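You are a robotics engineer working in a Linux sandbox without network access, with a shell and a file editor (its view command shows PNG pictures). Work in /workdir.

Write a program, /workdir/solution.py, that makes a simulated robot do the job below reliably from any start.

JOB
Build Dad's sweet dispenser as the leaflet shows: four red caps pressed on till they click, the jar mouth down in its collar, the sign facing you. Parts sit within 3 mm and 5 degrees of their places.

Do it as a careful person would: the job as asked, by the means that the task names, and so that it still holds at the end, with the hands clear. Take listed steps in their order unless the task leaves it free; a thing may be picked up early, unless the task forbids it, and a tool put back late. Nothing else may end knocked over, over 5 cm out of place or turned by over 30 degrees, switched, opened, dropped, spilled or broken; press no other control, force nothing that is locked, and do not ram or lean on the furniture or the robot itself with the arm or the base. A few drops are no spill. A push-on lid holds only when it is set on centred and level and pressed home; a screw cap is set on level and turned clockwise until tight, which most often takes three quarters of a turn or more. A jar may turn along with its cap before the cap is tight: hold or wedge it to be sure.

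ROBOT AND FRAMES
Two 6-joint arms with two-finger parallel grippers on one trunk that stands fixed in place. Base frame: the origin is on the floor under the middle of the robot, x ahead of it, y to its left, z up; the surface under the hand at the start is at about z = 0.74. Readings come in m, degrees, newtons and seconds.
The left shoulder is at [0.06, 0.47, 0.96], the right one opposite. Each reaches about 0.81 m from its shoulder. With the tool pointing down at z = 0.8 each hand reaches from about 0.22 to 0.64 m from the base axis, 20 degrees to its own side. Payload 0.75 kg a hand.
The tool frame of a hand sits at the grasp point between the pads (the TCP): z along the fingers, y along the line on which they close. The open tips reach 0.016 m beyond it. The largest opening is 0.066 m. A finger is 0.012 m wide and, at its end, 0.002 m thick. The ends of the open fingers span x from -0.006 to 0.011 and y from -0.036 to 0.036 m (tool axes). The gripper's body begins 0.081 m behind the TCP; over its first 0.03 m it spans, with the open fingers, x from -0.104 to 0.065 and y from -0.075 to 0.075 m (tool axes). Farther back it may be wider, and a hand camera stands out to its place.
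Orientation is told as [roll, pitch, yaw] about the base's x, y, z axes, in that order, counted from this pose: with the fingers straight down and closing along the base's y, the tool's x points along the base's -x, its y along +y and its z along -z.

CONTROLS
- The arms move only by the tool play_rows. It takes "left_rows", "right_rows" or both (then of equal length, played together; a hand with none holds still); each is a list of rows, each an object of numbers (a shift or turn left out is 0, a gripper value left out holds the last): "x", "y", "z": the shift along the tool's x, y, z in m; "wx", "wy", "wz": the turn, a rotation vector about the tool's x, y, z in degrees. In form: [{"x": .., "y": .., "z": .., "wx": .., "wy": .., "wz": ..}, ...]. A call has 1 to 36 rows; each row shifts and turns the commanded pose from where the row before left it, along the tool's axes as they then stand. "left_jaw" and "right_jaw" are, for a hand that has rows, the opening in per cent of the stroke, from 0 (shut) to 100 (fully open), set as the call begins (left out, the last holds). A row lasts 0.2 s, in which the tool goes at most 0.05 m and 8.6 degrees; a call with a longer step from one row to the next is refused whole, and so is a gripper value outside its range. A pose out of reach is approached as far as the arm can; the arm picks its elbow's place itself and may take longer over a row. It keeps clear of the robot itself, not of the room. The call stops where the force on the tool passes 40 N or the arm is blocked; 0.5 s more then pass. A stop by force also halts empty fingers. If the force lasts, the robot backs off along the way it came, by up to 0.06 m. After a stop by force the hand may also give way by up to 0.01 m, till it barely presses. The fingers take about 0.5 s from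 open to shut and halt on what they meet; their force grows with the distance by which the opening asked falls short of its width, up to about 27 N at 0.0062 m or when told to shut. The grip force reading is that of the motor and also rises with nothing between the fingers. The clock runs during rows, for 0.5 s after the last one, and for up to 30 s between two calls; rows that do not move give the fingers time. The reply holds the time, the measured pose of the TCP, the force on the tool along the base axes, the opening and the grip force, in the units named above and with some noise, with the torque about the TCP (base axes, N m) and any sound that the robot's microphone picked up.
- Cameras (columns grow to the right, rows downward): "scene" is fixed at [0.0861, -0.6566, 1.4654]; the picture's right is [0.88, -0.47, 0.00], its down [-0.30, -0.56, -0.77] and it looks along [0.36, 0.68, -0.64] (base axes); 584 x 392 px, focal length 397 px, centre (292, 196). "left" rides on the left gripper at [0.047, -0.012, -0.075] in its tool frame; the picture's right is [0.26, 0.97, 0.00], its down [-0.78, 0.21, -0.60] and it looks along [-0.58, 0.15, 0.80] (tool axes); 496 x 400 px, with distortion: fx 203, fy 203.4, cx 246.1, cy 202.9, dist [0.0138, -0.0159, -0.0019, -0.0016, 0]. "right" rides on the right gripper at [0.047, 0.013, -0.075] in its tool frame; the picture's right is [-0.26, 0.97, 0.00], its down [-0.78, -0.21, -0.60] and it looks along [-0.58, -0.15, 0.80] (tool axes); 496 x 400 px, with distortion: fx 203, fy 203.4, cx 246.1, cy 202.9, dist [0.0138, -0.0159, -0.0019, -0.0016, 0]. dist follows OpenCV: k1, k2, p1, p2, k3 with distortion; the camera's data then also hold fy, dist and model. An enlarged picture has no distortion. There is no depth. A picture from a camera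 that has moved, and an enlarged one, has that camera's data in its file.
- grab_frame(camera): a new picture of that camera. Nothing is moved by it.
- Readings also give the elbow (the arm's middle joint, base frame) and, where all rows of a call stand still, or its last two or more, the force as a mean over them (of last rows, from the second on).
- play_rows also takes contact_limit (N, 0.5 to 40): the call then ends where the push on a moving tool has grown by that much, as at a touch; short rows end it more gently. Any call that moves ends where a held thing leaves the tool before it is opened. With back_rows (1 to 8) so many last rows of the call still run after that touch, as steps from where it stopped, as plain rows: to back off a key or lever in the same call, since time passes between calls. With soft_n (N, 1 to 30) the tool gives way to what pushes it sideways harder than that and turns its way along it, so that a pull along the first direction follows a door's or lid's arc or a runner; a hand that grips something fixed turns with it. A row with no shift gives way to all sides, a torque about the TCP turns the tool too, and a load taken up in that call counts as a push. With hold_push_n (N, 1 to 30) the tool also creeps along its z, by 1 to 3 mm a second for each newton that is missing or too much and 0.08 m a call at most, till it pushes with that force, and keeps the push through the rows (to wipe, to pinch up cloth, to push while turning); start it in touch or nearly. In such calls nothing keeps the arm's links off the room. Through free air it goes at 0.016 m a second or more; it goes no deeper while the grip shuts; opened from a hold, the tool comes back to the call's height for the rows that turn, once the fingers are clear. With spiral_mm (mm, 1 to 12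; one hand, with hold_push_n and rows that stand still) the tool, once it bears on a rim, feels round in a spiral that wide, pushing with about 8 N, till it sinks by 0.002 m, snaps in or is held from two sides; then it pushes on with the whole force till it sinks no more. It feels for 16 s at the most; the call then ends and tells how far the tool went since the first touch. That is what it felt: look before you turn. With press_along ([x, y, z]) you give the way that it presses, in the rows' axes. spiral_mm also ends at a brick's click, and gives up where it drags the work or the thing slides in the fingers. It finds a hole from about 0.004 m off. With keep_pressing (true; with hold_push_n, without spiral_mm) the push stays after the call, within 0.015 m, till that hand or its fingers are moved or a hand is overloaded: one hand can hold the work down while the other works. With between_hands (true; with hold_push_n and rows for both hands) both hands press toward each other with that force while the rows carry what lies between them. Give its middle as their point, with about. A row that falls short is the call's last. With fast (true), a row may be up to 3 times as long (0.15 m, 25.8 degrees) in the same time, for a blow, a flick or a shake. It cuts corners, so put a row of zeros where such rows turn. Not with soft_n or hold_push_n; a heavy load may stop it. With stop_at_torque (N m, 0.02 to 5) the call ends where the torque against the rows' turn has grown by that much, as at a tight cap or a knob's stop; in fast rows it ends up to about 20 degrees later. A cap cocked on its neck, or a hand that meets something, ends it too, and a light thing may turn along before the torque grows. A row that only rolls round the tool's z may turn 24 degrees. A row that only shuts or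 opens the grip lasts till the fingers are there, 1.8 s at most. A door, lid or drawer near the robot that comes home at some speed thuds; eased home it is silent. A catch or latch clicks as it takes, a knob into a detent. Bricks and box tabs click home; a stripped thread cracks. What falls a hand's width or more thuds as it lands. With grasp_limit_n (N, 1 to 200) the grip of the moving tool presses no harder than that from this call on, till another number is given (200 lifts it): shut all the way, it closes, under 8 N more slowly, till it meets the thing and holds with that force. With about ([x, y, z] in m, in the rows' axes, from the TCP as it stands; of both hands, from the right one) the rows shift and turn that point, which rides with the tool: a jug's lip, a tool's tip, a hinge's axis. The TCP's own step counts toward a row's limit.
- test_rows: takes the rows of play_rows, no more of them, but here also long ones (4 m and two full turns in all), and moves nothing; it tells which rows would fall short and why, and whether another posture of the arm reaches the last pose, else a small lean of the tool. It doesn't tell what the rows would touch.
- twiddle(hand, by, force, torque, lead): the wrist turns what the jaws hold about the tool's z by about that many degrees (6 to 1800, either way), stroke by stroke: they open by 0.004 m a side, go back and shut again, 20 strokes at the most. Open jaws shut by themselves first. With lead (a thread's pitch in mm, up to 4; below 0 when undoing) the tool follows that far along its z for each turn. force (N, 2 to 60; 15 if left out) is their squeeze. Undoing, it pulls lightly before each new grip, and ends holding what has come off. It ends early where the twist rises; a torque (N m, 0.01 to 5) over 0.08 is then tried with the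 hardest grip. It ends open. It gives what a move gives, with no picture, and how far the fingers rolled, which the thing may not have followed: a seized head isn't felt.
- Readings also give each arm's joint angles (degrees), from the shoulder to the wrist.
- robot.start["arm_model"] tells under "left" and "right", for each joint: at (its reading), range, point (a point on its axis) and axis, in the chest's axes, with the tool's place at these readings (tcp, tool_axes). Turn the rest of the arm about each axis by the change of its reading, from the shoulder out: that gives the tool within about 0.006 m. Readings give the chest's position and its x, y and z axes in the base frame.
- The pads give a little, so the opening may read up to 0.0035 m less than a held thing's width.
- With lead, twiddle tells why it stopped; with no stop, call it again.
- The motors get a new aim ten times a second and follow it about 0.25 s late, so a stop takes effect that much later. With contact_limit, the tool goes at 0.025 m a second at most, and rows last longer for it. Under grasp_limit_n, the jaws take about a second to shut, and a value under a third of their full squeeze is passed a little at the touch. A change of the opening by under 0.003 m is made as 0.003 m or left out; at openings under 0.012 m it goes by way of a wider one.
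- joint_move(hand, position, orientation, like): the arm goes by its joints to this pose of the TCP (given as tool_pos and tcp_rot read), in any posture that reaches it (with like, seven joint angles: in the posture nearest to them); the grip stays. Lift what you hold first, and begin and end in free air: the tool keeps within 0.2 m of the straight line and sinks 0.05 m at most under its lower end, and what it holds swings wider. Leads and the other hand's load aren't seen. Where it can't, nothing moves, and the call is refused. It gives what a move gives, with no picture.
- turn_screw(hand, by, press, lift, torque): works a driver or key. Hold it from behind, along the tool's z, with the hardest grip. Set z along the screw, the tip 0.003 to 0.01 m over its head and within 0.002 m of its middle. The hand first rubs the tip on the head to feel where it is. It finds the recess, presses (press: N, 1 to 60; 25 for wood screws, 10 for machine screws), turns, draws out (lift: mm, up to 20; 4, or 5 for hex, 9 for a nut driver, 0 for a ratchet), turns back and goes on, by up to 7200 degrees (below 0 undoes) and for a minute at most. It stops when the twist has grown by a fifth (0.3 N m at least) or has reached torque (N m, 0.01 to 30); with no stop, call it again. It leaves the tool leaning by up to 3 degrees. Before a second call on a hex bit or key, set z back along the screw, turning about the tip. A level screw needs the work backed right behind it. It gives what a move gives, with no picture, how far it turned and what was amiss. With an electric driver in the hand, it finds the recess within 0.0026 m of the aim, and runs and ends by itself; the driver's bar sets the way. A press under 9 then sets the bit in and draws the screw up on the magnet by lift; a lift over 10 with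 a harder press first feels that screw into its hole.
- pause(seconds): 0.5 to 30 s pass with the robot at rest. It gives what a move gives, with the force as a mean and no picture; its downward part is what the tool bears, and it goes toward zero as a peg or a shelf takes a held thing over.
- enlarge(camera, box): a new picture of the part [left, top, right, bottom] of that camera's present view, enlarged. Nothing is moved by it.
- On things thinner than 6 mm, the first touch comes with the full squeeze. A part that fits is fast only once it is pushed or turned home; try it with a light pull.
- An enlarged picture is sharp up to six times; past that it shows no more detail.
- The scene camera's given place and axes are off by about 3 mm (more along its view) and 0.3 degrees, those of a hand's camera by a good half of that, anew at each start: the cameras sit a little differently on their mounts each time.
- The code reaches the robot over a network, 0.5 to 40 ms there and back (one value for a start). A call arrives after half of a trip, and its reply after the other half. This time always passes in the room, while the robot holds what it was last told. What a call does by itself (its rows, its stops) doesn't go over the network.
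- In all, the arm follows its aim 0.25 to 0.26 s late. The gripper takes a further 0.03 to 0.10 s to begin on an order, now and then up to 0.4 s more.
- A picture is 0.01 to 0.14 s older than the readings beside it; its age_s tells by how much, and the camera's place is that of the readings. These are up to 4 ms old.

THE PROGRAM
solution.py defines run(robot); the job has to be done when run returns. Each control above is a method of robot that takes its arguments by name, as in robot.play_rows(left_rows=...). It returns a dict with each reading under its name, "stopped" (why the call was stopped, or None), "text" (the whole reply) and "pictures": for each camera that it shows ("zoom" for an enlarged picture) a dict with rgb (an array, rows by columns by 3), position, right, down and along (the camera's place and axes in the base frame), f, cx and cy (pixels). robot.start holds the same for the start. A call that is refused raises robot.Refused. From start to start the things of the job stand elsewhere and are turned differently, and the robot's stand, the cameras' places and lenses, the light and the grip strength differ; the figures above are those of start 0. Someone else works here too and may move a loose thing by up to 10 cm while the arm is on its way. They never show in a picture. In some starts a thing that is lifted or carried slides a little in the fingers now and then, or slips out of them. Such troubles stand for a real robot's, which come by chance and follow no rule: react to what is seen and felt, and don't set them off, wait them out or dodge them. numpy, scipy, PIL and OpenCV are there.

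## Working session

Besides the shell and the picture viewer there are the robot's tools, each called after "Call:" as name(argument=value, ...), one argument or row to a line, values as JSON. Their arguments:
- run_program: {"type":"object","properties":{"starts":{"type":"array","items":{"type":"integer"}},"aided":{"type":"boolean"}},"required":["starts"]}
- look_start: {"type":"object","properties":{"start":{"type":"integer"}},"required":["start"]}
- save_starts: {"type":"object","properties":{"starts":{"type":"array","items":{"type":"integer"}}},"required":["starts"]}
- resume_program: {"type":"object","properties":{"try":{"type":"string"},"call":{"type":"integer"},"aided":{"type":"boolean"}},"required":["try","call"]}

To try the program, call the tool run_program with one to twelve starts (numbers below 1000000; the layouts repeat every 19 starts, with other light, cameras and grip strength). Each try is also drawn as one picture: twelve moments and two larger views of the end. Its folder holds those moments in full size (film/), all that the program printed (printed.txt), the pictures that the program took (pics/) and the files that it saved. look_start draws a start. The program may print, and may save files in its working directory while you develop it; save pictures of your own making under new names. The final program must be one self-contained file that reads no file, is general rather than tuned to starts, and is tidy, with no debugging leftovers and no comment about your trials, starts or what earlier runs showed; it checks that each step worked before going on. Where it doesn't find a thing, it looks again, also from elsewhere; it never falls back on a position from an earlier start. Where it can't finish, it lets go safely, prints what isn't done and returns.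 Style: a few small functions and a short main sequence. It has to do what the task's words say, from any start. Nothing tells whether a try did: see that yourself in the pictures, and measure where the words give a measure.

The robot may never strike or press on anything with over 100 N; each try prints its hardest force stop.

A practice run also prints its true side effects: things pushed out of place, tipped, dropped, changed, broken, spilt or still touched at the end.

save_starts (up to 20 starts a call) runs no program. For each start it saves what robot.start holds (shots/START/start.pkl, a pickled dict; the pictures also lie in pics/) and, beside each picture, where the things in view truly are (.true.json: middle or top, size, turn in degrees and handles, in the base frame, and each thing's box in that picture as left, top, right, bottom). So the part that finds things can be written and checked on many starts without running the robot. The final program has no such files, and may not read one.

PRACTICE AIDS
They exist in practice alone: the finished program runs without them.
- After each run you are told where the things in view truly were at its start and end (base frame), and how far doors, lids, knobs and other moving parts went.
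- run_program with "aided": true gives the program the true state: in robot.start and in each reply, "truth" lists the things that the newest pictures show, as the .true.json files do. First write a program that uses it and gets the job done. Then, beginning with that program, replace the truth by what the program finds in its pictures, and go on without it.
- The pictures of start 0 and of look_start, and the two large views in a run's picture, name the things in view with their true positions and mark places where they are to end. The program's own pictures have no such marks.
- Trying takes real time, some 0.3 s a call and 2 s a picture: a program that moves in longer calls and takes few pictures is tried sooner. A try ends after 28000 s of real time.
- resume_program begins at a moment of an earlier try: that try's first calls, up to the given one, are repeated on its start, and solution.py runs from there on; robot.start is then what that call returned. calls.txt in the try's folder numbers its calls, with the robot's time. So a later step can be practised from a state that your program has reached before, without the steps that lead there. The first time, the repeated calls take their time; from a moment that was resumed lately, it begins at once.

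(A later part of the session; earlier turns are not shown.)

```bash
cd /workdir && cat src/p1_geo.py src/p2_kit.py
```

```text
"""Builds the sweet dispenser of the leaflet with two arms and their hand cameras.

Lengths are in mm and angles in degrees; a pose is a 4 x 4 matrix. Every part has an edge model
that is found and tracked in the pictures. The oak base also serves to calibrate the arms.
"""
import itertools

import cv2
import numpy as np
from scipy.optimize import least_squares
from scipy.spatial import ConvexHull
from scipy.spatial.transform import Rotation

# ------------------------------------------------------------------------------------ poses


def pose(shift=(0, 0, 0), turn=(0, 0, 0)):
    """A pose from a shift and a rotation vector."""
    T = np.eye(4)
    T[:3, :3] = cv2.Rodrigues(np.radians(np.array(turn, float)))[0]
    T[:3, 3] = shift
    return T


def flat(x, y, z, yaw=0.0):
    return pose((x, y, z), (0, 0, yaw))


def inv(T):
    out = np.eye(4)
    out[:3, :3] = T[:3, :3].T
    out[:3, 3] = -T[:3, :3].T @ T[:3, 3]
    return out


def apply(T, points):
    return np.asarray(points, float) @ T[:3, :3].T + T[:3, 3]


def six(T):
    """The shift and the rotation vector of a pose."""
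    return np.r_[T[:3, 3], Rotation.from_matrix(T[:3, :3]).as_rotvec(degrees=True)]


def from_six(values):
    return pose(values[:3], values[3:])


def raised(T, height):
    return pose((0, 0, height)) @ T


def between(A, B, share):
    return A @ from_six(share * six(inv(A) @ B))


def yaw_of(T):
    return np.degrees(np.arctan2(T[1, 0] - T[0, 1], T[0, 0] + T[1, 1]))


def angle(a, b):
    return np.degrees(np.arccos(np.clip(unit(a) @ unit(b), -1, 1)))


def wrap(degrees, period=360.0):
    return (degrees + period / 2) % period - period / 2


def norm(v):
    return np.linalg.norm(v, axis=-1)


def unit(v):
    return np.asarray(v, float) / (norm(v) + 1e-12)


def span(reach, step):
    """Even steps from -reach to reach."""
    count = int(round(reach / step))
    return np.arange(-count, count + 1) * step


X, Y, Z = np.eye(3)

# ------------------------------------------------------------------------------------ shapes


def box(x, y, z):
    """Corners of a box; each side is a (low, high) pair or a half width."""
    return np.array(list(itertools.product(*[(-s, s) if np.isscalar(s) else s for s in (x, y, z)])), float)


def lathe(profile, at=(0, 0, 0), axis=2, sides=32):
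    """Corners of a turned solid with a profile of (radius, height) pairs."""
    a = np.arange(sides) * 2 * np.pi / sides
    rings = [np.c_[r * np.cos(a), r * np.sin(a), np.full(sides, h)] for r, h in profile]
    return np.roll(np.vstack(rings), axis - 2, axis=1) + at


def rod(radius, low, high, at=(0, 0, 0), axis=2, sides=32):
    return lathe([(radius, low), (radius, high)], at, axis, sides)


def rounded(half_x, half_y, radius, z):
    """A ring of corners: a rectangle with round corners at height z."""
    a = np.radians((np.arange(4)[:, None] * 90 + np.linspace(0, 90, 6)).ravel())
    sx, sy = np.repeat([1, -1, -1, 1], 6), np.repeat([1, 1, -1, -1], 6)
    return np.c_[sx * (half_x - radius) + radius * np.cos(a), sy * (half_y - radius) + radius * np.sin(a), np.full(24, z)]


class Solid:
    """A convex solid: its face planes, and its edges with the normals beside them."""

    def __init__(self, corners):
        hull = ConvexHull(corners)
        self.corners, self.planes = corners, np.unique(hull.equations.round(5), axis=0)
        edges = {}
        for face, (ids, others) in enumerate(zip(hull.simplices, hull.neighbors)):
            for k, other in enumerate(others):
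                n1, n2 = hull.equations[face, :3], hull.equations[other, :3]
                if n1 @ n2 < 0.9999:
                    edges[tuple(sorted(np.delete(ids, k)))] = (n1, n2)
        self.edges = [(corners[i], corners[j], *edges[i, j]) for i, j in sorted(edges)]

    def distance(self, points):
        """Signed distance, nearly; below 0 inside."""
        return (self.planes[:, :3] @ points.T + self.planes[:, 3:]).max(0)

    def crossing(self, eye, rays, grow):
        """Where rays enter and leave the solid, as parts of their length."""
        slope = self.planes[:, :3] @ rays.T
        slope[np.abs(slope) < 1e-9] = 1e-9
        t = (grow - self.planes[:, :3] @ eye - self.planes[:, 3])[:, None] / slope
        return np.where(slope < 0, t, -np.inf).max(0), np.where(slope > 0, t, np.inf).min(0)


class Shape:
    """Convex solids with convex cuts, and points along all edges that a camera may see."""

    def __init__(self, adds, cuts=(), step=2.53):
        self.adds, self.cuts = [Solid(c) for c in adds], [Solid(c) for c in cuts]
        self.corners = np.vstack(adds)
        self.middle = (self.corners.min(0) + self.corners.max(0)) / 2
        self.radius = norm(self.corners - self.middle).max()
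        rows = []
        for solid in self.adds + self.cuts:
            for a, b, n1, n2 in solid.edges:
                smooth, length = n1 @ n2 > 0.88, norm(b - a)
                count = 0 if smooth and solid in self.cuts else int(length / step) + 1
                rows += [np.r_[a + (k + 0.5) / count * (b - a), (b - a) / length, n1, n2, smooth, length / count]
                         for k in range(count)]
        rows = np.array(rows)
        across = np.cross(rows[:, 3:6], rows[:, 6:9])
        filled = sum(self.holds(rows[:, :3] + 0.15 * (np.cos(a) * rows[:, 6:9] + np.sin(a) * across)).astype(int)
                     for a in (np.arange(16) + 0.5) * np.pi / 8)
        rows = rows[(filled > 0) & (filled < 16) & ((filled != 8) | (rows[:, 12] > 0))]
        self.points, self.along, self.n1, self.n2 = rows[:, 0:3], rows[:, 3:6], rows[:, 6:9], rows[:, 9:12]
        self.smooth, self.length = rows[:, 12] > 0, rows[:, 13]
        self.walls = [np.array([p for p in cut.planes if self.backs(cut, p)]) for cut in self.cuts]

    def backs(self, cut, plane):
        """Whether there is material behind this face of a cut."""
        face = cut.corners[np.abs(cut.corners @ plane[:3] + plane[3]) < 0.01]
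        return self.holds((0.9 * face + 0.1 * face.mean(0)) + 0.3 * plane[:3]).any()

    def holds(self, points):
        inside = np.any([s.distance(points) < 0 for s in self.adds], axis=0)
        for cut in self.cuts:
            inside &= cut.distance(points) > 0
        return inside

    def distance(self, points):
        """Signed distance, nearly; below 0 inside."""
        distance = np.min([s.distance(points) for s in self.adds], axis=0)
        for walls in self.walls:
            distance = np.maximum(distance, -(walls[:, :3] @ points.T + walls[:, 3:]).max(0))
        return distance

    def hides(self, eye, points, grow=-0.1):
        """Which of the points lie behind this shape as seen from the eye (all in its frame)."""
        rays = points - eye
        cuts = [c.crossing(eye, rays, 0.1) for c in self.cuts]
        hidden = np.zeros(len(points), bool)
        for solid in self.adds:
            enter, leave = solid.crossing(eye, rays, grow)
            enter, leave = np.maximum(enter, 0), np.minimum(leave, 0.999)
            for t in [enter] + [out for _, out in cuts]:
                solid_here = (t >= enter) & (t < leave)
                for a, b in cuts:
                    solid_here &= (t < a) | (t >= b)
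                hidden |= solid_here
        return hidden

    def outline(self, eye, most=10000):
        """Indices of the edge points that show from the eye, thinned out evenly."""
        rays = self.points - eye
        rim = (rays * self.n1).sum(1) * (rays * self.n2).sum(1) < 0
        ids = np.flatnonzero(~self.smooth | rim)
        ids = ids[::len(ids) // most + 1]
        return ids[~self.hides(eye, self.points[ids])]


class Node:
    """Something that has a pose, in the room or riding on a parent."""

    def __init__(self, local=None, parent=None):
        self.local, self.parent = local, parent

    @property
    def pose(self):
        return self.local if self.parent is None else self.parent.pose @ self.local

    def put(self, T, parent=None):
        self.local, self.parent = T if parent is None else inv(parent.pose) @ T, parent

    def chain(self):
        return [self] + ([] if self.parent is None else self.parent.chain())

# ------------------------------------------------------------------------------------ the kit
# Each part's frame is that of the finished dispenser: x to the right, y to the back, z up.

TABLE, TRAY_FLOOR, BASE_THICK = 740.0, 6.0, 28.3
BOTH = (-1, 1)
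OAK, PINE, BIRCH, GLASS = (0.33, -0.3, 0.28), (0.22, -0.31, 0.26), (0.1, -0.17, 0.2), (-0.2, 0.03, 0.2)
TEAL, RED, GREY = (-0.65, 0.08, 0.4), (0.95, -0.06, 0.45), (0.03, 0.03, 0.19)


class Kind:
    """What is known of one sort of part.

    tint, patches: its colour, and points of its body that show it.
    grips: (point, closing axis, width) for the pads.
    twins: turns about z that leave it the same.
    depth: how far it goes into its seat.
    """

    def __init__(self, shape, tint, patches, grips=(), twins=(0,), depth=0.0, clear=False):
        self.shape, self.tint, self.patches = shape, tint, np.array(patches, float)
        self.grips, self.twins, self.depth, self.clear = grips, twins, depth, clear

    def colour(self, rgb):
        """How well each pixel has this kind's tint: (log red/green, log blue/green, tolerance)."""
        if self.tint is None:
            return np.ones(rgb.shape[:2], np.float32)
        logs = np.log(cv2.GaussianBlur(rgb.astype(np.float32), (0, 0), 1.5) + 6)
        off = np.hypot(logs[..., 0] - logs[..., 1] - self.tint[0], logs[..., 2] - logs[..., 1] - self.tint[1])
        return np.exp(-(off / self.tint[2]) ** 4)


class Thing(Node):
    """A part or a tray. A part has a seat, given from the base, and parts that it rests on there."""

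    def __init__(self, name, kind, seat=None, supports=()):
        super().__init__()
        self.name, self.kind, self.shape, self.seat, self.supports = name, kind, kind.shape, seat, supports

    @property
    def twin(self):
        """The turn that leaves this part the same and brings it nearest to its seat."""
        yaw = yaw_of(inv(self.chain()[-1].pose @ self.seat) @ self.pose)
        return pose(turn=Z * min(self.kind.twins, key=lambda twin: abs(wrap(twin - yaw))))

    @property
    def corners(self):
        return apply(self.pose, self.shape.corners)

    @property
    def middle(self):
        return apply(self.pose, self.shape.middle)


def peg(radius, tip, low, high, x, y):
    return lathe([(radius, low), (radius, high - 2.3), (tip, high)], (x, y, 0), sides=16)


def grips_round(height, width):
    return [((0, 0, height), pose(turn=Z * yaw)[:3, 0], width) for yaw in range(0, 180, 15)]


def sheet(half_width, height, tint, twins, depth, clear=False):
    return Kind(Shape([box(half_width, 2, (0, height))]), tint, box(half_width - 8, 0.1, (22, height - 8)),
                [((x, 0, height - 9), Y, 4) for x in (0, -11, 11)], twins, depth, clear)


def tray(fittings, slots):
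    rim = [box(150, (s * 141, s * 145), (0, 14)) for s in BOTH] + [box((s * 146, s * 150), 145, (0, 14)) for s in BOTH]
    patches = [(x, y, TRAY_FLOOR) for x in span(130, 65) for y in span(125, 62)]
    return Kind(Shape([box(150, 145, (0, TRAY_FLOOR))] + rim + fittings, slots, step=4.1), BIRCH, patches)


ANY_TURN = tuple(range(0, 360, 15))
BASE = Kind(Shape([box(100, 85, (-28, 0))] + [peg(3.7, 2.9, 0, 9.5, 0, y) for y in (5, 45)],
                  [box((s * 34 - 9.5, s * 34 + 9.5), (-17.5, 67.5), (-14, 0)) for s in BOTH]
                  + [rod(23.8, -4.5, 0, (0, -51.2, 0)), box((40.5, 91.5), (-64.5, -59.5), (-9, 0))]),
            OAK, box(75, 65, (0, 0)), [((0, y, -4), X, 49) for y in (15, 0, 30)] + [((0, 5, 9.5), a, 7.4) for _, a, _ in grips_round(0, 0)])
CHUTE = Kind(Shape([np.array([(x, y, z) for x in (-24, 24) for y, z in ((-42, 0), (42, 0), (42, 37.8), (-42, 12))])]),
             TEAL, box(15, 32, (8, 10)), [((0, 8, 12), X, 48)], depth=9.5)
BOARD = Kind(Shape([box(8.9, 41.9, (0, 112))] + [peg(3, 1.9, 112, 132.5, 0, 20 * s) for s in BOTH],
                   [box((3.7, 8.9), (s * 31.65, s * 36.75), (52, 112)) for s in BOTH] + [box(8.9, 5.7, (81, 112))]),
             PINE, box(3, 25, (30, 95)), [((0, 0, 72), X, 17.8)], depth=14)
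DRUM = Kind(Shape([rod(23, -23.8, 23.8, axis=0), rod(4.9, -46, 48, axis=0, sides=16),
                   lathe([(14, 48), (16, 50), (16, 59), (14, 61)], axis=0)]),
            RED, box((52, 57), 5, 5), [((x, 0, 0), Y, 46) for x in (4, -4, 12)], depth=49)
PANE = sheet(29.5, 59.5, None, (0, 180), 60, clear=True)
PANEL = sheet(29.5, 59.5, TEAL, (0, 180), 60)
SIGN = sheet(25, 46, GREY, (0,), 9)
PLATE = Kind(Shape([box(46, 42, (0, 11.9)), rod(28.5, 11.9, 26)],
                   [rod(24.4, 11.9, 26), rod(18, 0, 11.9)] + [rod(3.85, 0, 11.9, (34 * a, 20 * b, 0), sides=16) for a in BOTH for b in BOTH]),
             PINE, box(38, 34, (11, 11)), grips_round(20, 57), (0, 180), 20.5)
CAP = Kind(Shape([lathe([(8, 0), (8, 11.7), (7.1, 14), (5.5, 15.5)], sides=24)]),
           RED, box(3, 3, (5, 11)), grips_round(8.5, 16), ANY_TURN, 8.6)
JAR = Kind(Shape([np.vstack([rounded(25.1, 25.1, 9.1, 95), rounded(27, 27, 11, 92.4), rounded(27, 27, 11, 28.7), rod(22.6, 16.2, 16.2)]),
                  rod(22.6, 0, 16.2)]),
           GLASS, box(14, 14, (40, 80)), [((0, 0, 74), a, 54) for a in (X, Y)], (0, 90, 180, 270), 14, clear=True)
DISH = Kind(Shape([lathe([(21, 0), (27, 17.5)])], [lathe([(20.2, 3), (25.1, 17.5)])]),
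            GREY, box(12, 12, (5, 12)), grips_round(13, 54), ANY_TURN, 4.5)
WOODWORK_TRAY = tray([box((-121, -10), (16.5, 123.5), (6, 17.5))] + [box((x - 4.8, x + 4.8), (-89, -63), (6, 38)) for x in (11, 80)],
                     [box((x - 9.5, x + 9.5), (27.5, 112.5), (10, 17.5)) for x in (-100, -30)]
                     + [box((x - 4.8, x + 4.8), (-81.7, -70.3), (28, 38)) for x in (11, 80)])
FITTINGS_TRAY = tray([box(135, (93, 117), (6, 22))],
                     [box((x - half, x + half), (102.4, 107.6), (10, 22)) for x, half in ((-92, 26), (0, 30.5), (92, 30.5))])
RACK_SLOTS = {BOARD: [(-100, 70, 10), (-30, 70, 10)], DRUM: [(45.5, -76, 33)],
              PANE: [(92, 105, 10), (0, 105, 10)], PANEL: [(0, 105, 10), (92, 105, 10)], SIGN: [(-92, 105, 10)]}


def leaflet_parts():
    """The parts in the order of the leaflet's steps."""
    boards = [Thing(name + " side board", BOARD, flat(x, 25, -14, yaw)) for name, x, yaw in (("right", 34, 180), ("left", -34, 0))]
    plate = Thing("top plate", PLATE, flat(0, 25, 98), boards)
    caps = [Thing("cap %d" % (k + 1), CAP, flat(x, y, 109.9), [boards[x < 0]])
            for k, (x, y) in enumerate(((-34, 45), (-34, 5), (34, 45), (34, 5)))]
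    return [Thing("chute", CHUTE, flat(0, 25, 0)), *boards, Thing("drum", DRUM, flat(0, 25, 71.9), boards),
            Thing("acrylic pane", PANE, flat(0, -9.2, 38), boards), Thing("back panel", PANEL, flat(0, 59.2, 38), boards),
            plate, *caps, Thing("jar", JAR, flat(0, 25, 109.9), [plate]),
            Thing("dish", DISH, flat(0, -51.2, -4.5)), Thing("sign", SIGN, flat(66, -62, -9))]
```

```bash
cd /workdir && cat src/p3_arm.py src/p4_see.py
```

```text
# ------------------------------------------------------------------------------------ arms

LINKS = [((0, 0, 0), Z), ((0, 0, 0), Y), ((60, 0, 300), Y), ((0, 0, 0), Z), ((0, 0, 300), Y), ((0, 0, 0), Z)]
UPPER_ARM, FOREARM, HAND = np.hypot(60, 300), 300.0, 199.7
JOINT_LOW, JOINT_HIGH = np.array([-150, -60, 20, -150, 15, -170]), np.array([150, 80, 160, 150, 121, 170])
DOWN = pose(turn=(0, 180, 0))
FULL_GAP = 66.0
PAD, TIP = np.array([3.0, 0, 11]), np.array([3.0, 0, 16])


class Stuck(Exception):
    """A step that cannot be done as planned."""


def frames(joints):
    """Poses of the six joints and of the tool, from the shoulder."""
    T, out = np.eye(4), []
    for (shift, axis), turn in zip(LINKS, joints):
        T = T @ pose(shift, axis * turn)
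        out.append(T)
    return out + [T @ pose((0, 0, HAND))]


def joints_for(T):
    """Joint angles for a tool pose given from the shoulder; out of reach the arm comes out straight."""
    wrist = T[:3, 3] - HAND * T[:3, 2]
    d = np.clip(norm(wrist), 50, UPPER_ARM + FOREARM - 1e-6)
    waist, crook = np.degrees(np.arctan2(wrist[1], wrist[0])), np.degrees(np.arctan2(60, 300))
    upper = angle(wrist, Z) - np.degrees(np.arccos((UPPER_ARM**2 + d**2 - FOREARM**2) / (2 * UPPER_ARM * d)))
    bend = np.degrees(np.arccos((d**2 - UPPER_ARM**2 - FOREARM**2) / (2 * UPPER_ARM * FOREARM)))
    R = (pose(turn=Z * waist) @ pose(turn=Y * (upper + bend)))[:3, :3].T @ T[:3, :3]
    hand = np.degrees([np.arctan2(R[1, 2], R[0, 2]), np.arccos(np.clip(R[2, 2], -1, 1)), np.arctan2(R[2, 1], -R[2, 0])])
    return np.r_[waist, upper - crook, bend + crook, hand]


def joint_room(joints):
    """How far the joints are from the nearest limit; the elbow's limit is the stretched arm."""
    return min((joints - JOINT_LOW).min(), (JOINT_HIGH - joints).min())


def finger_corners(side):
    """One finger with its pad at y = 0."""
    rings = [box((-1.5, 8.4), (0, 1.5), (16, 16)), box((-22, 21), (5.5, 22.5), (-40, -40)),
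             box(27, (6, 27), (-57, -50)), box(18, (6, 27), (-75, -75))]
    return np.vstack(rings) * [1, side, 1]


FINGERS = {side: Shape([finger_corners(side)], step=6) for side in (-1, 1)}
PALM = Shape([box(28, 75, (-102, -76)), box((28, 66), 30, (-102, -70)), box((-125, -28), 24, (-142, -95)),
              box(36, 45, (-215, -102))], step=14)
LOWER_ARM = Shape([box(36, 40, (0, 325))], step=25)


def camera_pose(picture):
    T = np.eye(4)
    T[:3, :3] = Rotation.from_matrix(np.c_[picture["right"], picture["down"], picture["along"]]).as_matrix()
    T[:3, 3] = 1000 * np.asarray(picture["position"])
    return T


def row_between(A, B):
    step = six(inv(A) @ B) * [1e-3, 1e-3, 1e-3, 1, 1, 1]
    return dict(zip(("x", "y", "z", "wx", "wy", "wz"), step.tolist()))


class Arm(Node):
    """One arm. Its pose is where the tool truly is: the readings, put right by the errors found so far.

    The errors are offsets of the joints, of the camera's mount and of the shoulder, six values each.
    """

    ERROR_SPREAD = np.array([1.5, 1.5, 1.5, 5, 5, 5, 2, 2, 2, 0.2, 0.2, 0.2, 6, 6, 6, 0.3, 0.3, 0.3])

    def __init__(self, robot, name):
        super().__init__()
        self.robot, self.name, self.side = robot, name, 1 if name == "left" else -1
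        self.shoulder = pose((60, 470 * self.side, 960))
        self.errors, self.load, self.hold = np.zeros(18), None, Node(pose(PAD), self)
        self.read(robot.start)
        self.aim = self.told
        self.lens = robot.start["pictures"][name]
        self.mount = inv(self.told) @ camera_pose(self.lens)

    def read(self, reply):
        T = pose(1000 * np.array(reply[self.name + "_tool_pos"]))
        T[:3, :3] = Rotation.from_euler("xyz", reply[self.name + "_tcp_rot"], degrees=True).as_matrix()
        self.reply, self.gap = reply, 1000 * reply[self.name + "_finger_gap"]
        self.set_told(T @ DOWN)

    def set_told(self, told):
        self.told, self.told_joints = told, joints_for(inv(self.shoulder) @ told)
        self.joints = self.told_joints + self.errors[:6]
        self.root = self.shoulder @ from_six(self.errors[12:])
        self.local = self.tool_at(self.joints)

    @property
    def eye(self):
        """The camera's pose in the tool's frame."""
        return from_six(self.errors[6:12]) @ self.mount

    def camera_for(self, told_joints, errors):
        tool = self.shoulder @ from_six(errors[12:]) @ frames(told_joints + errors[:6])[-1]
        return tool @ from_six(errors[6:12]) @ self.mount

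    def tool_at(self, joints):
        return self.root @ frames(joints)[-1]

    def solve(self, T):
        return joints_for(inv(self.root) @ T)

    def room(self, T):
        return joint_room(self.solve(T) - self.errors[:6])

    def fingers(self, T, gap):
        return [(FINGERS[side], T @ pose((0, side * gap / 2, 0))) for side in (-1, 1)]

    def body(self, joints, gap):
        """Shapes and poses of the fingers, the palm and the forearm."""
        links = frames(joints)
        T = self.root @ links[-1]
        return self.fingers(T, gap) + [(PALM, T), (LOWER_ARM, self.root @ links[3])]

    @property
    def goal(self):
        """The joint angles at which the last command would leave the arm if nothing held it back."""
        return joints_for(inv(self.shoulder) @ self.aim) + self.errors[:6]

    @property
    def carried(self):
        """The load's pose in the tool's frame."""
        return self.hold.local @ self.load.local

    def take_up_lag(self):
        """Count further moves from where the arm has got to. For free air only."""
        self.aim = self.told

    def play(self, aims, **options):
        """Send the arm through these commanded poses, one a row."""
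        for first in range(0, len(aims), 36):
            chunk = aims[first:first + 36]
            rows = [row_between(a, b) for a, b in zip([self.aim] + chunk, chunk)]
            self.read(self.robot.play_rows(**{self.name + "_rows": rows}, **options))
            self.aim = chunk[-1]
            if self.reply["stopped"]:
                self.take_up_lag()
                raise Stuck("the %s arm was stopped: %s" % (self.name, self.reply["stopped"]))

    def follow(self, path, pace=40.0):
        """Go through a list of joint vectors, in rows of at most pace mm."""
        aims = []
        for a, b in zip([self.goal] + path, path):
            count, excess = 0, 2
            while excess > 1:
                count = int(count * excess) + 1
                poses = [self.shoulder @ frames(a + (b - a) * k / count - self.errors[:6])[-1] for k in range(count + 1)]
                steps = np.array([six(inv(A) @ B) for A, B in zip(poses, poses[1:])])
                excess = max(norm(steps[:, :3]).max() / pace, norm(steps[:, 3:]).max() / min(8.2, pace / 2.5))
            aims += poses[1:]
        self.play(aims)

    def slide(self, T, pace=15.0):
        """Go straight to a tool pose."""
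        start = self.tool_at(self.goal)
        step = six(inv(start) @ T)
        count = int(max(norm(step[:3]) / 15, norm(step[3:]) / 6)) + 1
        self.follow([self.solve(between(start, T, (k + 1) / count)) for k in range(count)], pace)

    def relax(self):
        """Stop pressing on whatever holds the arm back."""
        self.slide(self.pose)

    def jaw(self, gap):
        self.play([self.aim] * 3, **{self.name + "_jaw": float(np.clip(100 * gap / FULL_GAP, 0, 100))})

    def picture(self, points=None, margin=1.15):
        """An enlarged picture of the hand's camera that holds these points."""
        size, centre = np.array(self.lens["rgb"].shape[1::-1], float), np.array([self.lens["cx"], self.lens["cy"]])
        low, high = np.zeros(2), size
        if points is not None:
            P = apply(inv(self.pose @ self.eye), points)
            pixels = np.clip(self.lens["f"] * P[:, :2] / np.maximum(P[:, 2:], 10) + centre, 0, size)
            half = size / 2 * np.clip((margin * np.ptp(pixels, axis=0) / size).max(), 1 / 6, 1)
            middle = np.clip((pixels.min(0) + pixels.max(0)) / 2, half, size - half)
            low, high = middle - half, middle + half
        data = self.robot.enlarge(camera=self.name, box=np.r_[low, high].round(1).tolist())["pictures"]["zoom"]
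        self.set_told(camera_pose(data) @ inv(self.mount))
        return View(data, self)

# ------------------------------------------------------------------------------------ pictures

HEADINGS = 12


class View(Node):
    """A picture without distortion from a hand's camera; its pose is the camera's."""

    def __init__(self, data, arm):
        super().__init__(arm.pose @ arm.eye)
        self.rgb, self.f, self.centre = data["rgb"], data["f"], np.array([data["cx"], data["cy"]]) - 0.5
        self.size, self.told_joints = np.array(self.rgb.shape[1::-1]), arm.told_joints
        self.fingers = [(shape, inv(self.pose) @ T) for shape, T in arm.fingers(arm.pose, arm.gap)]
        self.tone = cv2.GaussianBlur(np.sqrt(self.rgb.astype(np.float32)) * 16, (0, 0), 0.8)

    def project(self, points):
        """Pixels of points that are given in the camera's frame."""
        return self.f * points[..., :2] / np.maximum(points[..., 2:], 1.0) + self.centre

    def inside(self, pixels, margin=3):
        return ((pixels > margin) & (pixels < self.size - 1 - margin)).all(-1)

    def normals(self, points, along):
        """Unit normals of edges in the picture, and their pixels for each mm of length."""
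        tangent = self.project(points + 0.1 * along) - self.project(points - 0.1 * along)
        size = norm(tangent) + 1e-9
        return tangent[:, ::-1] * [1, -1] / size[:, None], size / 0.2

    def shows(self, points, blockers):
        """Which points of the camera's frame are hidden neither by a finger nor by one of these things."""
        seen = self.inside(self.project(points)) & (points[:, 2] > 10)
        covers = [(shape, T, 1.0) for shape, T in self.fingers]
        covers += [(t.shape, inv(self.pose) @ t.pose, -0.3) for t in blockers]
        for shape, T, grow in covers:
            middle = apply(T, shape.middle)
            near = seen & (norm(np.cross(points, middle)) < (shape.radius + 2) * norm(points))
            if near.any():
                seen[near] = ~shape.hides(inv(T)[:3, 3], apply(inv(T), points[near]), grow)
        return seen

    def edges_near(self, pixels, normals, reach):
        """Offsets and strengths of the colour steps across each pixel."""
        s = np.arange(-reach - 2, reach + 2.1, 1.0)
        profile = 0
        for t in (-2, -1, 0, 1, 2):
            at = ((pixels + t * normals[:, ::-1] * [1, -1])[:, None] + s[:, None] * normals[:, None]).astype(np.float32)
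            profile = profile + cv2.remap(self.tone, at[..., 0], at[..., 1], cv2.INTER_LINEAR, None, cv2.BORDER_REPLICATE)
        step = norm(profile[:, 2:] - profile[:, :-2]) / 10
        left, mid, right = step[:, :-2], step[:, 1:-1], step[:, 2:]
        offsets = s[2:-2] + np.clip(0.5 * (right - left) / np.maximum(2 * mid - left - right, 1e-6), -1, 1)
        return offsets, np.where((mid > left) & (mid >= right) & (mid > 1.5), mid, 0)

    def edge_maps(self, spread):
        """For each heading, how strong an edge of that heading lies within spread pixels."""
        gx, gy = cv2.Sobel(self.tone, -1, 1, 0) / 8, cv2.Sobel(self.tone, -1, 0, 1) / 8
        xx, yy, xy = [cv2.GaussianBlur(g.sum(2), (0, 0), 1.0) for g in (gx * gx, gy * gy, gx * gy)]
        power, heading = np.sqrt(np.hypot(xx - yy, 2 * xy)), np.arctan2(2 * xy, xx - yy) / 2
        power = np.maximum(power - 1, 0)
        disc = cv2.getStructuringElement(cv2.MORPH_ELLIPSE, (2 * int(spread) + 1,) * 2)
        maps = [cv2.dilate(power / (power + 3) * np.cos(heading - k * np.pi / HEADINGS) ** 16, disc) for k in range(HEADINGS)]
        return np.array([cv2.GaussianBlur(m, (0, 0), 0.3 + spread / 2) for m in maps])

    def finger_mask(self):
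        mask = np.zeros(self.rgb.shape[:2], np.uint8)
        for shape, T in self.fingers:
            points = apply(T, np.vstack([shape.points, shape.corners]))
            pixels = np.clip(self.project(points[points[:, 2] > 5]), -2e4, 2e4)
            cv2.fillConvexPoly(mask, cv2.convexHull(pixels.astype(np.int32)), 1)
        return mask > 0


class Edges:
    """The points on a thing's edges that a view shows."""

    def __init__(self, view, thing, others):
        self.view, self.thing = view, thing
        C = inv(view.pose) @ thing.pose
        ids = thing.shape.outline(inv(C)[:3, 3])
        blockers = [t for t in others if t is not thing and t.local is not None and not t.kind.clear]
        self.ids = ids[view.shows(apply(C, thing.shape.points[ids]), blockers)]

    def measure(self, blur):
        """Offsets to the nearest edges of the picture, their weights, and their gradients in the room."""
        view, shape = self.view, self.thing.shape
        C = inv(view.pose) @ self.thing.pose
        P = apply(C, shape.points[self.ids])
        normals, scale = view.normals(P, shape.along[self.ids] @ C[:3, :3].T)
        self.pixels = view.project(P)
        offsets, strength = view.edges_near(self.pixels, normals, int(2.2 * blur + 2))
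        merit = strength / (strength + 4) * np.exp(-offsets**2 / (2 * blur**2))
        best = (np.arange(len(P)), merit.argmax(1))
        self.share = np.minimum(shape.length[self.ids] * scale, 8) / 8
        self.support = np.clip(((strength * np.exp(-offsets**2 / 2.5)).max(1) - 1.3) / 2.2, 0, 1)
        gradient = np.c_[normals, -(normals * P[:, :2]).sum(1) / P[:, 2]] * view.f / P[:, 2:]
        return offsets[best], merit[best] * self.share, gradient @ view.pose[:3, :3].T

    def agreement(self):
        """The part of the model's edges that the picture bears out."""
        if len(self.ids) < 5:
            return 0.0
        self.measure(1.2)
        return float((self.support * self.share).sum() / (self.share.sum() + 1))


def fit(views, things, loose, others=(), blurs=(5, 4, 3, 2, 1.5, 1.2, 1.2)):
    """Move the loose nodes (node: six spreads) until the things' edges lie on those of the views.

    Gives each thing's agreement with the view that bears it out best.
    """
    nodes, moved = list(loose), np.zeros(6 * len(loose))
    stiffness = np.concatenate([1 / np.square(loose[n]) for n in nodes])
    for stage, blur in enumerate(blurs):
        if stage % 3 == 0:
            edges = [Edges(v, t, list(others) or things) for v in views for t in things]
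        H, g = np.diag(stiffness), -stiffness * moved
        for e in (e for e in edges if len(e.ids) >= 5):
            offsets, weights, gradient = e.measure(blur)
            points, J = apply(e.thing.pose, e.thing.shape.points[e.ids]), np.zeros((len(offsets), len(g)))
            for k, node in enumerate(nodes):
                sign, T = (node in e.thing.chain()) - (node is e.view), node.pose
                if sign:
                    lever = np.radians(np.cross(points - T[:3, 3], gradient))
                    J[:, 6 * k:6 * k + 6] = sign * np.c_[gradient @ T[:3, :3], lever @ T[:3, :3]]
            weights = weights / max(1.0, blur / 1.5) ** 2
            H, g = H + J.T @ (J * weights[:, None]), g + J.T @ (weights * offsets)
        step = np.linalg.solve(H, g)
        moved += step
        for k, node in enumerate(nodes):
            node.local = node.local @ from_six(step[6 * k:6 * k + 6])
    return {t: max(e.agreement() for e in edges if e.thing is t) for t in things}


def rank_poses(view, thing, turns, shifts, spread, count):
    """The poses, each one of the turns moved by one of the shifts, that suit the picture best."""
    maps, hidden, colour = view.edge_maps(spread), view.finger_mask(), thing.kind.colour(view.rgb)
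    shape, moves, found = thing.shape, (shifts @ view.pose[:3, :3]).astype(np.float32), []

    def mean_at(values, points, weights, moves):
        pixels = view.project(points.astype(np.float32)[None] + moves[:, None]) + 0.5
        u, v = [np.clip(pixels[..., k], 0, view.size[k] - 1).astype(int) for k in (0, 1)]
        seen = (view.inside(pixels) & ~hidden[v, u]) * weights
        return (values(v, u) * seen).sum(1) / np.maximum(seen.sum(1), 0.6 * weights.sum())

    for T in turns:
        C = inv(view.pose) @ T
        tinted = mean_at(lambda v, u: colour[v, u], apply(C, thing.kind.patches), np.ones(len(thing.kind.patches)), moves)
        kept = np.flatnonzero(tinted > 0.25)
        if len(kept):
            ids = shape.outline(inv(C)[:3, 3] - shifts[kept].mean(0) @ T[:3, :3], 160)
            P = apply(C, shape.points[ids])
            normals, scale = view.normals(P + moves[kept].mean(0), shape.along[ids] @ C[:3, :3].T)
            heading = np.round(np.arctan2(normals[:, 1], normals[:, 0]) * HEADINGS / np.pi).astype(int) % HEADINGS
            score = mean_at(lambda v, u: maps[heading, v, u], P, shape.length[ids] * scale, moves[kept]) * (0.4 + 0.6 * tinted[kept])
            found += [(score[k], pose(shifts[kept[k]]) @ T) for k in np.argsort(-score)[:2]]
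    return [T for _, T in sorted(found, key=lambda f: -f[0])[:count]]


def best_fit(view, thing, poses, spreads, others=()):
    """Fit a thing from each of these poses and leave it at the best; gives its agreement."""
    results = [(0.0, thing.local)]
    for T in poses:
        thing.put(T, thing.parent)
        results.append((fit([view], [thing], {thing: spreads}, others)[thing], thing.local))
    agreement, thing.local = max(results, key=lambda r: r[0])
    return agreement


def grid(reach, step):
    return np.array([(x, y, 0) for x in span(reach, step) for y in span(reach, step)], float)
```

```bash
cd /workdir && cat src/p5_plan.py src/p6_grip.py
```

```text
# ------------------------------------------------------------------------------------ getting about


class Bench:
    """The robot's arms and everything that stands before them."""

    def __init__(self, robot):
        self.arms = [Arm(robot, "left"), Arm(robot, "right")]
        self.base, self.parts = Thing("base", BASE), leaflet_parts()
        self.trays = [Thing("woodwork tray", WOODWORK_TRAY), Thing("fittings tray", FITTINGS_TRAY)]

    def other(self, arm):
        return self.arms[arm is self.arms[0]]

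    def known(self):
        return [t for t in [self.base] + self.trays + self.parts if t.local is not None]

    def built(self):
        """The base and the parts that sit on it."""
        return [t for t in self.known() if self.base in t.chain()]

    def standing(self, but=()):
        """Shapes and poses of the things that no hand holds."""
        return [(t.shape, t.pose) for t in self.known() if t not in but and all(t is not a.load for a in self.arms)]

    def floor(self, points):
        """The height of the surface under each point."""
        heights = np.full(len(points), TABLE)
        for thing, half, top in [(t, (146, 141), TRAY_FLOOR) for t in self.trays] + [(self.base, (100, 85), BASE_THICK)]:
            if thing.local is not None:
                heights[(np.abs(apply(inv(thing.pose), points)[:, :2]) < half).all(1)] = TABLE + top
        return heights

    def seat(self, part):
        """Where a part belongs, going by how the parts under it truly stand."""
        nominal = self.base.pose @ part.seat
        offsets = [six(inv(nominal) @ s.pose @ inv(self.base.pose @ s.seat @ s.twin) @ nominal) for s in part.supports]
        return nominal @ pose(np.mean(offsets, axis=0)[:3]) if offsets else nominal


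def clearance(moving, standing, enough=30.0):
    """The least distance between two lists of (shape, pose), and of the first from the table."""
    least = min([enough] + [apply(A, a.corners)[:, 2].min() - TABLE for a, A in moving])
    for (a, A), (b, B) in itertools.product(moving, standing):
        if least > 0 and norm(apply(A, a.middle) - apply(B, b.middle)) - a.radius - b.radius < least:
            T = inv(A) @ B
            for one, points in ((a, apply(T, b.points)), (b, apply(inv(T), a.points))):
                points = points[norm(points - one.middle) < one.radius + least]
                least = min(least, one.distance(points).min()) if len(points) else least
    return least


def swept(arm, joints):
    """The arm's body and its load at these joint angles."""
    load = [(arm.load.shape, arm.tool_at(joints) @ arm.carried)] if arm.load else []
    return arm.body(joints, arm.gap) + load


def path_is_clear(arm, path, standing, margin):
    for a, b in zip(path, path[1:]):
        count = int(np.abs(b - a) @ [10, 10, 8, 4, 4, 2] / 30) + 1
        if any(clearance(swept(arm, a + (b - a) * k / count), standing, margin) < margin for k in range(1, count + 1)):
            return False
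    return True


def travel(bench, arm, T):
    """Go to a tool pose by the lowest way that keeps clear of everything."""
    arm.take_up_lag()
    other, start, end = bench.other(arm), arm.joints, arm.solve(T)
    standing, ends = bench.standing() + other.body(other.joints, other.gap), [arm.pose, T]
    margin = max(min(clearance(swept(arm, q), standing, 20) for q in (start, end)) - 1, 2)
    for needed in (margin, margin / 2):
        for height in (0, 30, 60, 100, 150, 200, 260):
            level = min(E[2, 3] for E in ends) + height
            vias = [arm.solve(raised(E, level - E[2, 3])) for E in ends if level > E[2, 3]]
            path = [np.clip(via, JOINT_LOW, JOINT_HIGH) for via in vias] + [end]
            if path_is_clear(arm, [start] + path, standing, needed):
                arm.follow(path, 25 if arm.load else 40)
                return arm.take_up_lag()
    raise Stuck("no clear way for the %s arm" % arm.name)


def park(bench, arm):
    T = flat(270, 430 * arm.side, 1120) @ DOWN
    if norm(arm.pose[:3, 3] - T[:3, 3]) > 30:
        travel(bench, arm, T)


def lookout(arm, point, distance, lean, sideways, roll):
    """The tool pose whose camera sees a point past the fingers, leaning towards the shoulder and sideways."""
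    away = point - arm.shoulder[:3, 3]
    T = flat(*point, np.degrees(np.arctan2(away[1], away[0]))) @ pose(turn=(sideways, -lean, 0)) @ DOWN
    return T @ pose((0, 0, -distance), Z * roll) @ pose(turn=Y * 5) @ pose(-arm.eye[:3, 3])


def go_and_see(bench, arm, point, distance, lean=15, sideways=0, roll=0):
    """Go to the lookout with the least added lean that the arm reaches; False if there is none."""
    for more in range(0, 45, 5):
        T = lookout(arm, np.asarray(point, float), distance, lean + more, sideways, roll)
        if arm.room(T) > 6 and clearance(arm.body(arm.solve(T), arm.gap), bench.standing()) > 25:
            travel(bench, arm, T)
            return True
    return False


# ------------------------------------------------------------------------------------ calibration

CALIBRATION_VIEWS = [(20, 0, 0), (10, 20, 70), (40, -10, 80), (15, -25, 10), (35, -20, -70), (5, 5, -85), (35, 25, -10)]


def solve_errors(bench, sightings):
    """Find both arms' errors and the base's place from camera poses seen from the base; gives the misfits."""
    def misfit(values):
        base, rows = flat(*values[:2], TABLE + BASE_THICK, values[2]), []
        for arm, told_joints, seen in sightings:
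            errors = values[3:].reshape(2, -1)[bench.arms.index(arm)]
            rows.append(six(inv(arm.camera_for(told_joints, errors)) @ base @ seen) / np.repeat([0.6, 0.13], 3))
        return np.r_[np.ravel(rows), values[3:] / np.tile(Arm.ERROR_SPREAD, 2)]

    guess = np.r_[bench.base.pose[:2, 3], yaw_of(bench.base.pose), bench.arms[0].errors, bench.arms[1].errors]
    values = least_squares(misfit, guess, loss="soft_l1", f_scale=2.0, max_nfev=25).x
    bench.base.put(flat(*values[:2], TABLE + BASE_THICK, values[2]))
    for arm, errors in zip(bench.arms, values[3:].reshape(2, -1)):
        arm.errors = errors
        arm.set_told(arm.told)
    return np.abs(misfit(values)[:6 * len(sightings)]).reshape(-1, 6).max(1)


def spot_base(bench, arm):
    """Find the base from high up, before the arm's errors are known."""
    base, top = bench.base, TABLE + BASE_THICK
    for x, y, roll in ((490, -20, 0), (490, -20, 60), (490, -120, -50), (490, 80, 20)):
        if go_and_see(bench, arm, (x, y, top), 400, 20, 0, roll):
            view = arm.picture(box(240, 240, 0) + (x, y, top), 1.0)
            turns = [flat(x, y, top, yaw) for yaw in range(0, 360, 6)]
            if best_fit(view, base, rank_poses(view, base, turns, grid(210, 6), 4, 8), (20, 20, 15, 4, 4, 5)) > 0.7:
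                return solve_errors(bench, [(arm, view.told_joints, inv(base.pose) @ view.pose)])
            base.local = None
    raise Stuck("the base is not to be seen")


def sight_base(bench, arm, reach):
    """A list with the camera's pose as seen from the base, or an empty one."""
    base, expected = bench.base, bench.base.pose
    view = arm.picture(base.corners, 1.1 + reach / 100)
    turns = [expected @ pose(turn=Z * yaw) for yaw in span(reach / 6, 2.5)]
    agreement = best_fit(view, base, rank_poses(view, base, turns, grid(reach, 2.5), 3, 3), (20, 20, 20, 5, 5, 5))
    agreement = min(agreement, fit([view], [base], {base: (20, 20, 20, 5, 5, 5)})[base])
    seen = inv(base.pose) @ view.pose
    base.put(expected)
    return [(arm, view.told_joints, seen)] if agreement > 0.75 else []


def calibrate(bench):
    """Look at the base from several sides with each hand, and work out the errors of the arms' readings."""
    for arm in bench.arms:
        park(bench, arm)
    spot_base(bench, bench.arms[0])
    sightings = []
    for arm in bench.arms:
        count = 0
        for k, (lean, sideways, roll) in enumerate(CALIBRATION_VIEWS * 2):
            if count < 7 and go_and_see(bench, arm, bench.base.middle, 270 + 4 * k, lean, sideways, roll):
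                sightings += sight_base(bench, arm, 50 if count < 2 else 20)
                misfits = solve_errors(bench, sightings) if sightings else []
                if count > 3 and max(misfits) > 4:
                    del sightings[np.argmax(misfits)]
                count = sum(s[0] is arm for s in sightings)
        if count < 5:
            raise Stuck("the %s arm could not be calibrated" % arm.name)
        park(bench, arm)
    return solve_errors(bench, sightings)


# ------------------------------------------------------------------------------------ finding things

STANDING = (6, 6, 1.5, 0.4, 0.4, 6)
SURE = 0.62


def spread_for(view, point, step):
    """How many pixels half a step at this point makes."""
    return max(2.0, 0.6 * step * view.f / apply(inv(view.pose), point)[2])


def is_taken(bench, thing, T):
    """Whether another thing of this kind is known to stand there."""
    return any(t is not thing and t.kind is thing.kind and norm(t.middle - apply(T, t.shape.middle)) < 10 for t in bench.known())


def choose(bench, view, thing, poses):
    """Fit a thing from those of the poses that are free; it stays unknown unless the view bears one out."""
    thing.parent, thing.local = None, None
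    if best_fit(view, thing, [T for T in poses if not is_taken(bench, thing, T)], STANDING, bench.known()) < SURE:
        thing.local = None
    return thing.local is not None


def find_in_racks(bench, view, thing):
    tray = bench.trays[thing.kind not in (BOARD, DRUM)]
    slots = [tray.pose @ pose(slot) for slot in RACK_SLOTS.get(thing.kind, [])]
    return any(choose(bench, view, thing, [T, T @ pose(turn=Z * 180)] if thing.kind is BOARD else [T]) for T in slots)


def find_around(bench, view, thing, centre, reach):
    """Search a view for a thing that stands anywhere within reach of a point."""
    step = np.clip(thing.shape.radius / 8, 2.5, 5)
    shifts = grid(reach, step)
    shifts[:, 2] = bench.floor(shifts + centre) - TABLE
    taken = [norm(shifts[:, :2] + centre[:2] - t.middle[:2]) < 14 for t in bench.known() if t.kind is thing.kind and t is not thing]
    shifts = shifts[~np.any(taken, axis=0)] if taken else shifts
    yaws = np.arange(0, 360 / len(thing.kind.twins), 15 if thing.kind.twins is ANY_TURN else 6)
    turns = [flat(*centre[:2], TABLE - thing.shape.corners[:, 2].min(), yaw) for yaw in yaws]
    return choose(bench, view, thing, rank_poses(view, thing, turns, shifts, spread_for(view, centre, step), 5))


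def find_tray(bench, arm, tray):
    """Find the tray on this arm's side of the base."""
    for distance, roll in ((440, 0), (480, 50), (480, -50)):
        centre = np.array([bench.base.pose[0, 3] - 40, bench.base.pose[1, 3] + 290 * arm.side, TABLE])
        if go_and_see(bench, arm, centre, distance, 10, 0, roll):
            view = arm.picture(box(260, 230, 0) + centre, 1.0)
            turns = [flat(*centre, yaw - 90) for yaw in span(15, 3)]
            if choose(bench, view, tray, rank_poses(view, tray, turns, grid(130, 5), 3, 5)):
                return
    raise Stuck("the %s is not to be seen" % tray.name)


def survey(bench):
    """Find the trays and the parts on and beside them."""
    for arm, tray, kinds in zip(bench.arms, bench.trays, [(BOARD, DRUM, CHUTE, DISH), (PANE, PANEL, SIGN, PLATE, JAR, CAP)]):
        find_tray(bench, arm, tray)
        for sideways, roll in ((18, 25), (-18, -25), (0, 80)):
            missing = [p for kind in kinds for p in bench.parts if p.kind is kind and p.local is None]
            if missing and go_and_see(bench, arm, tray.middle, 380, 15, sideways * arm.side, roll * arm.side):
                view = arm.picture(tray.corners, 1.2)
                fit([view], [tray], {tray: STANDING}, bench.known())
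                for part in missing:
                    if part.kind in RACK_SLOTS:
                        find_in_racks(bench, view, part)
                    else:
                        find_around(bench, view, part, tray.middle, 230)
        park(bench, arm)


def search(bench, thing, near):
    """Look for a thing round the place where it was last seen, and then all over the bench."""
    places = [near, near] + [t.middle + offset for t in bench.trays + [bench.base] for offset in ((-70, 0, 0), (70, 0, 0))]
    places += [t.middle + (0, 200 * side, 0) for t, side in zip(bench.trays, (1, -1))]
    for k, place in enumerate(places):
        arm, centre = bench.arms[int(place[1] < 0)], np.r_[place[:2], TABLE + 10]
        park(bench, bench.other(arm))
        if go_and_see(bench, arm, centre, 340, 10, 15 * (-1) ** k, 30 * (-1) ** k):
            view = arm.picture(box(140, 140, (0, 50)) + centre, 1.0)
            if find_in_racks(bench, view, thing) or find_around(bench, view, thing, centre, 130):
                return
    raise Stuck("the %s is not to be found" % thing.name)


def look_again(bench, arm, thing, reach=14):
    """Refine a standing thing's pose from where the arm is; False if it is not there."""
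    T, view = thing.pose, arm.picture(np.vstack([thing.corners + d for d in box(reach, reach, 0)]))
    turns = [T] if thing.kind.twins is ANY_TURN else [pose(T[:3, 3], Z * yaw) @ pose(-T[:3, 3]) @ T for yaw in span(reach, 3.5)]
    poses = [T] + rank_poses(view, thing, turns, grid(reach, 1.5), spread_for(view, thing.middle, 1.5), 2)
    if best_fit(view, thing, poses, STANDING, bench.known()) > SURE:
        return True
    thing.put(T, thing.parent)
    return False

# ------------------------------------------------------------------------------------ planning grips

HOVER = 20.0


class Grip:
    """A way to hold a part: the tool's pose in the part's frame, and the part's width between the pads."""

    def __init__(self, tool, width, rank):
        self.tool, self.width, self.rank = tool, width, rank


def all_grips(kind):
    grips = []
    for rank, (point, axis, width) in enumerate(kind.grips):
        for closing in (np.array(axis), -np.array(axis)):
            T = pose(point)
            T[:3, :3] = np.c_[np.cross(closing, -Z), closing, -Z]
            grips += [Grip(T @ pose(turn=Y * lean) @ pose(-PAD), width, 0 if len(kind.grips) > 8 else 0.2 * rank) for lean in range(-50, 51, 10)]
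    return grips


def backed(T, distance):
    return T @ pose((0, 0, -distance))


def stand_off(thing, T, tool):
    """How far to draw back along the tool until the tips are well above a thing that stands at T."""
    return (apply(T, thing.shape.corners)[:, 2].max() + 22 - apply(tool, TIP)[2]) / max(-tool[2, 2], 0.6)


def strain(arm, tools):
    """What these tool poses cost in lean and in stretch of the arm; infinite out of reach."""
    joints = [arm.solve(T) - arm.errors[:6] for T in tools]
    room, elbow = min(joint_room(q) for q in joints), min(q[2] for q in joints)
    if room < 3 or max(np.abs(q - joints[0]).max() for q in joints) > 60:
        return np.inf
    return (angle(tools[0][:3, 2], -Z) / 25) ** 2 + (max(0, 62 - elbow) / 16) ** 2 + (max(0, 12 - room) / 8) ** 2


class Station:
    """Equally good poses at which a part is taken or left, and what that costs an arm with some grip."""

    def __init__(self, bench, thing, poses, lift, slack):
        self.thing, self.poses, self.lift, self.slack = thing, poses, lift, slack
        self.standing, self.strains, self.crowdings = bench.standing([thing]), {}, {}

    def gap(self, grip):
        return min(FULL_GAP, grip.width + self.slack)

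    def tools(self, grip, T):
        tool = T @ grip.tool
        return [tool, raised(tool, self.lift), backed(tool, stand_off(self.thing, T, tool))]

    def options(self, arm, grip):
        """(strain, key, pose) for each pose, the easiest first."""
        options = []
        for T in self.poses:
            tool = T @ grip.tool
            key = (arm, (tool.round(2) + 0.0).tobytes())
            if key not in self.strains:
                self.strains[key] = strain(arm, self.tools(grip, T)) if tool[2, 2] < -0.55 else np.inf
            options.append((self.strains[key], key, T))
        return sorted(options, key=lambda option: option[0])

    def crowding(self, arm, grip, T):
        tool, lifted, away = self.tools(grip, T)
        both, cost = self.standing + [(self.thing.shape, T)], 0.0
        for at, standing in ((tool, both), (between(tool, away, 0.4), both), (away, both), (lifted, self.standing)):
            body = arm.body(arm.solve(at), FULL_GAP if at is away else self.gap(grip))
            for shapes, wanted in ((body[:2], min(5, self.slack / 2 - 0.5)), (body[2:], 15)):
                share = clearance(shapes, standing, wanted) / wanted
                if share < 0.3:
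                    return np.inf
                cost = max(cost, 4 * (1 - share) ** 2)
        return cost

    def cost(self, arm, grip, limit):
        """The least cost under the limit, and the pose that has it."""
        best = (limit, None)
        for cost, key, T in self.options(arm, grip):
            if cost < best[0]:
                if key not in self.crowdings:
                    self.crowdings[key] = self.crowding(arm, grip, T)
                if cost + self.crowdings[key] < best[0]:
                    best = (cost + self.crowdings[key], T)
        return best


class Move:
    """One pick and put: which arm, which grip, and the part's pose at the end."""

    def __init__(self, cost, arm=None, grip=None, station=None, target=None):
        self.cost, self.arm, self.grip, self.station, self.target = cost, arm, grip, station, target


def best_move(arms, source, station, grips, limit=np.inf):
    """The cheapest move from one station to another that costs less than the limit."""
    options, best = [], Move(limit)
    for arm, grip in itertools.product(arms, grips):
        least = source.options(arm, grip)[0][0] + grip.rank
        if least < limit:
            options.append((least + station.options(arm, grip)[0][0], arm, grip))
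    for least, arm, grip in sorted(options, key=lambda option: option[0]):
        if least >= best.cost:
            break
        put, target = station.cost(arm, grip, best.cost - grip.rank)
        if target is not None:
            take, start = source.cost(arm, grip, best.cost - grip.rank - put)
            if start is not None:
                best = Move(take + put + grip.rank, arm, grip, station, target)
    return best


def free_spots(bench, part):
    """Poses near the middle of the bench at which a part can be put down with room round it."""
    shape, standing, spots = part.shape, bench.standing([part]), []
    foot = shape.corners[shape.corners[:, 2] < shape.corners[:, 2].min() + 12] * [1, 1, 0]
    for offset, yaw in itertools.product(grid(230, 18), (0, 90, 180, 270)[:4 // len(part.kind.twins) or 1]):
        T = bench.base.pose @ flat(*offset, yaw)
        T = flat(*T[:2, 3], 0, yaw_of(T))
        floors = bench.floor(apply(T, 1.15 * foot))
        if np.ptp(floors) == 0 and offset[1] > -75:
            spots.append(raised(T, floors[0] - shape.corners[:, 2].min()))
    spots.sort(key=lambda T: max(norm(T[:2, 3] - arm.shoulder[:2, 3]) for arm in bench.arms))
    return (T for T in spots if clearance([(shape, raised(T, 7))], standing, 6.5) > 6)


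def plan_move(bench, part):
    """The next move of a part: to its seat, or else to a spot from which another grip takes it there."""
    grips, seat = all_grips(part.kind), bench.seat(part)
    source = Station(bench, part, [part.pose], 35, 16)
    seats = Station(bench, part, [seat @ pose(turn=Z * twin) for twin in part.kind.twins], part.kind.depth + HOVER, 8)
    best = best_move(bench.arms, source, seats, grips)
    best.final = True
    if best.cost > 16 and part.kind not in (PANE, PANEL, SIGN):
        for spot in itertools.islice(free_spots(bench, part), 24):
            station = Station(bench, part, [spot], HOVER, 16)
            first = best_move(bench.arms, source, station, grips, best.cost - 8)
            second = best_move(bench.arms, station, seats, grips, best.cost - 8 - first.cost) if first.arm else first
            if second.arm:
                best, best.cost, best.final = first, first.cost + second.cost + 8, False
    if best.arm is None:
        raise Stuck("no grip takes the %s to its place" % part.name)
    return best


def base_goal(bench):
    """The base's pose at the front of the mat, square to the trays, and the middle of the gap between them."""
    left, right = [apply(tray.pose, (150 * side, -145, 0)) for tray, side in zip(bench.trays, (1, -1))]
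    middle, play = (left + right) / 2, max(0, (left[1] - right[1]) / 2 - 113)
    yaw = np.mean([yaw_of(tray.pose) for tray in bench.trays])
    return flat(middle[0] + 62, np.clip(15, middle[1] - play, middle[1] + play), TABLE + BASE_THICK, yaw), middle[1]
```

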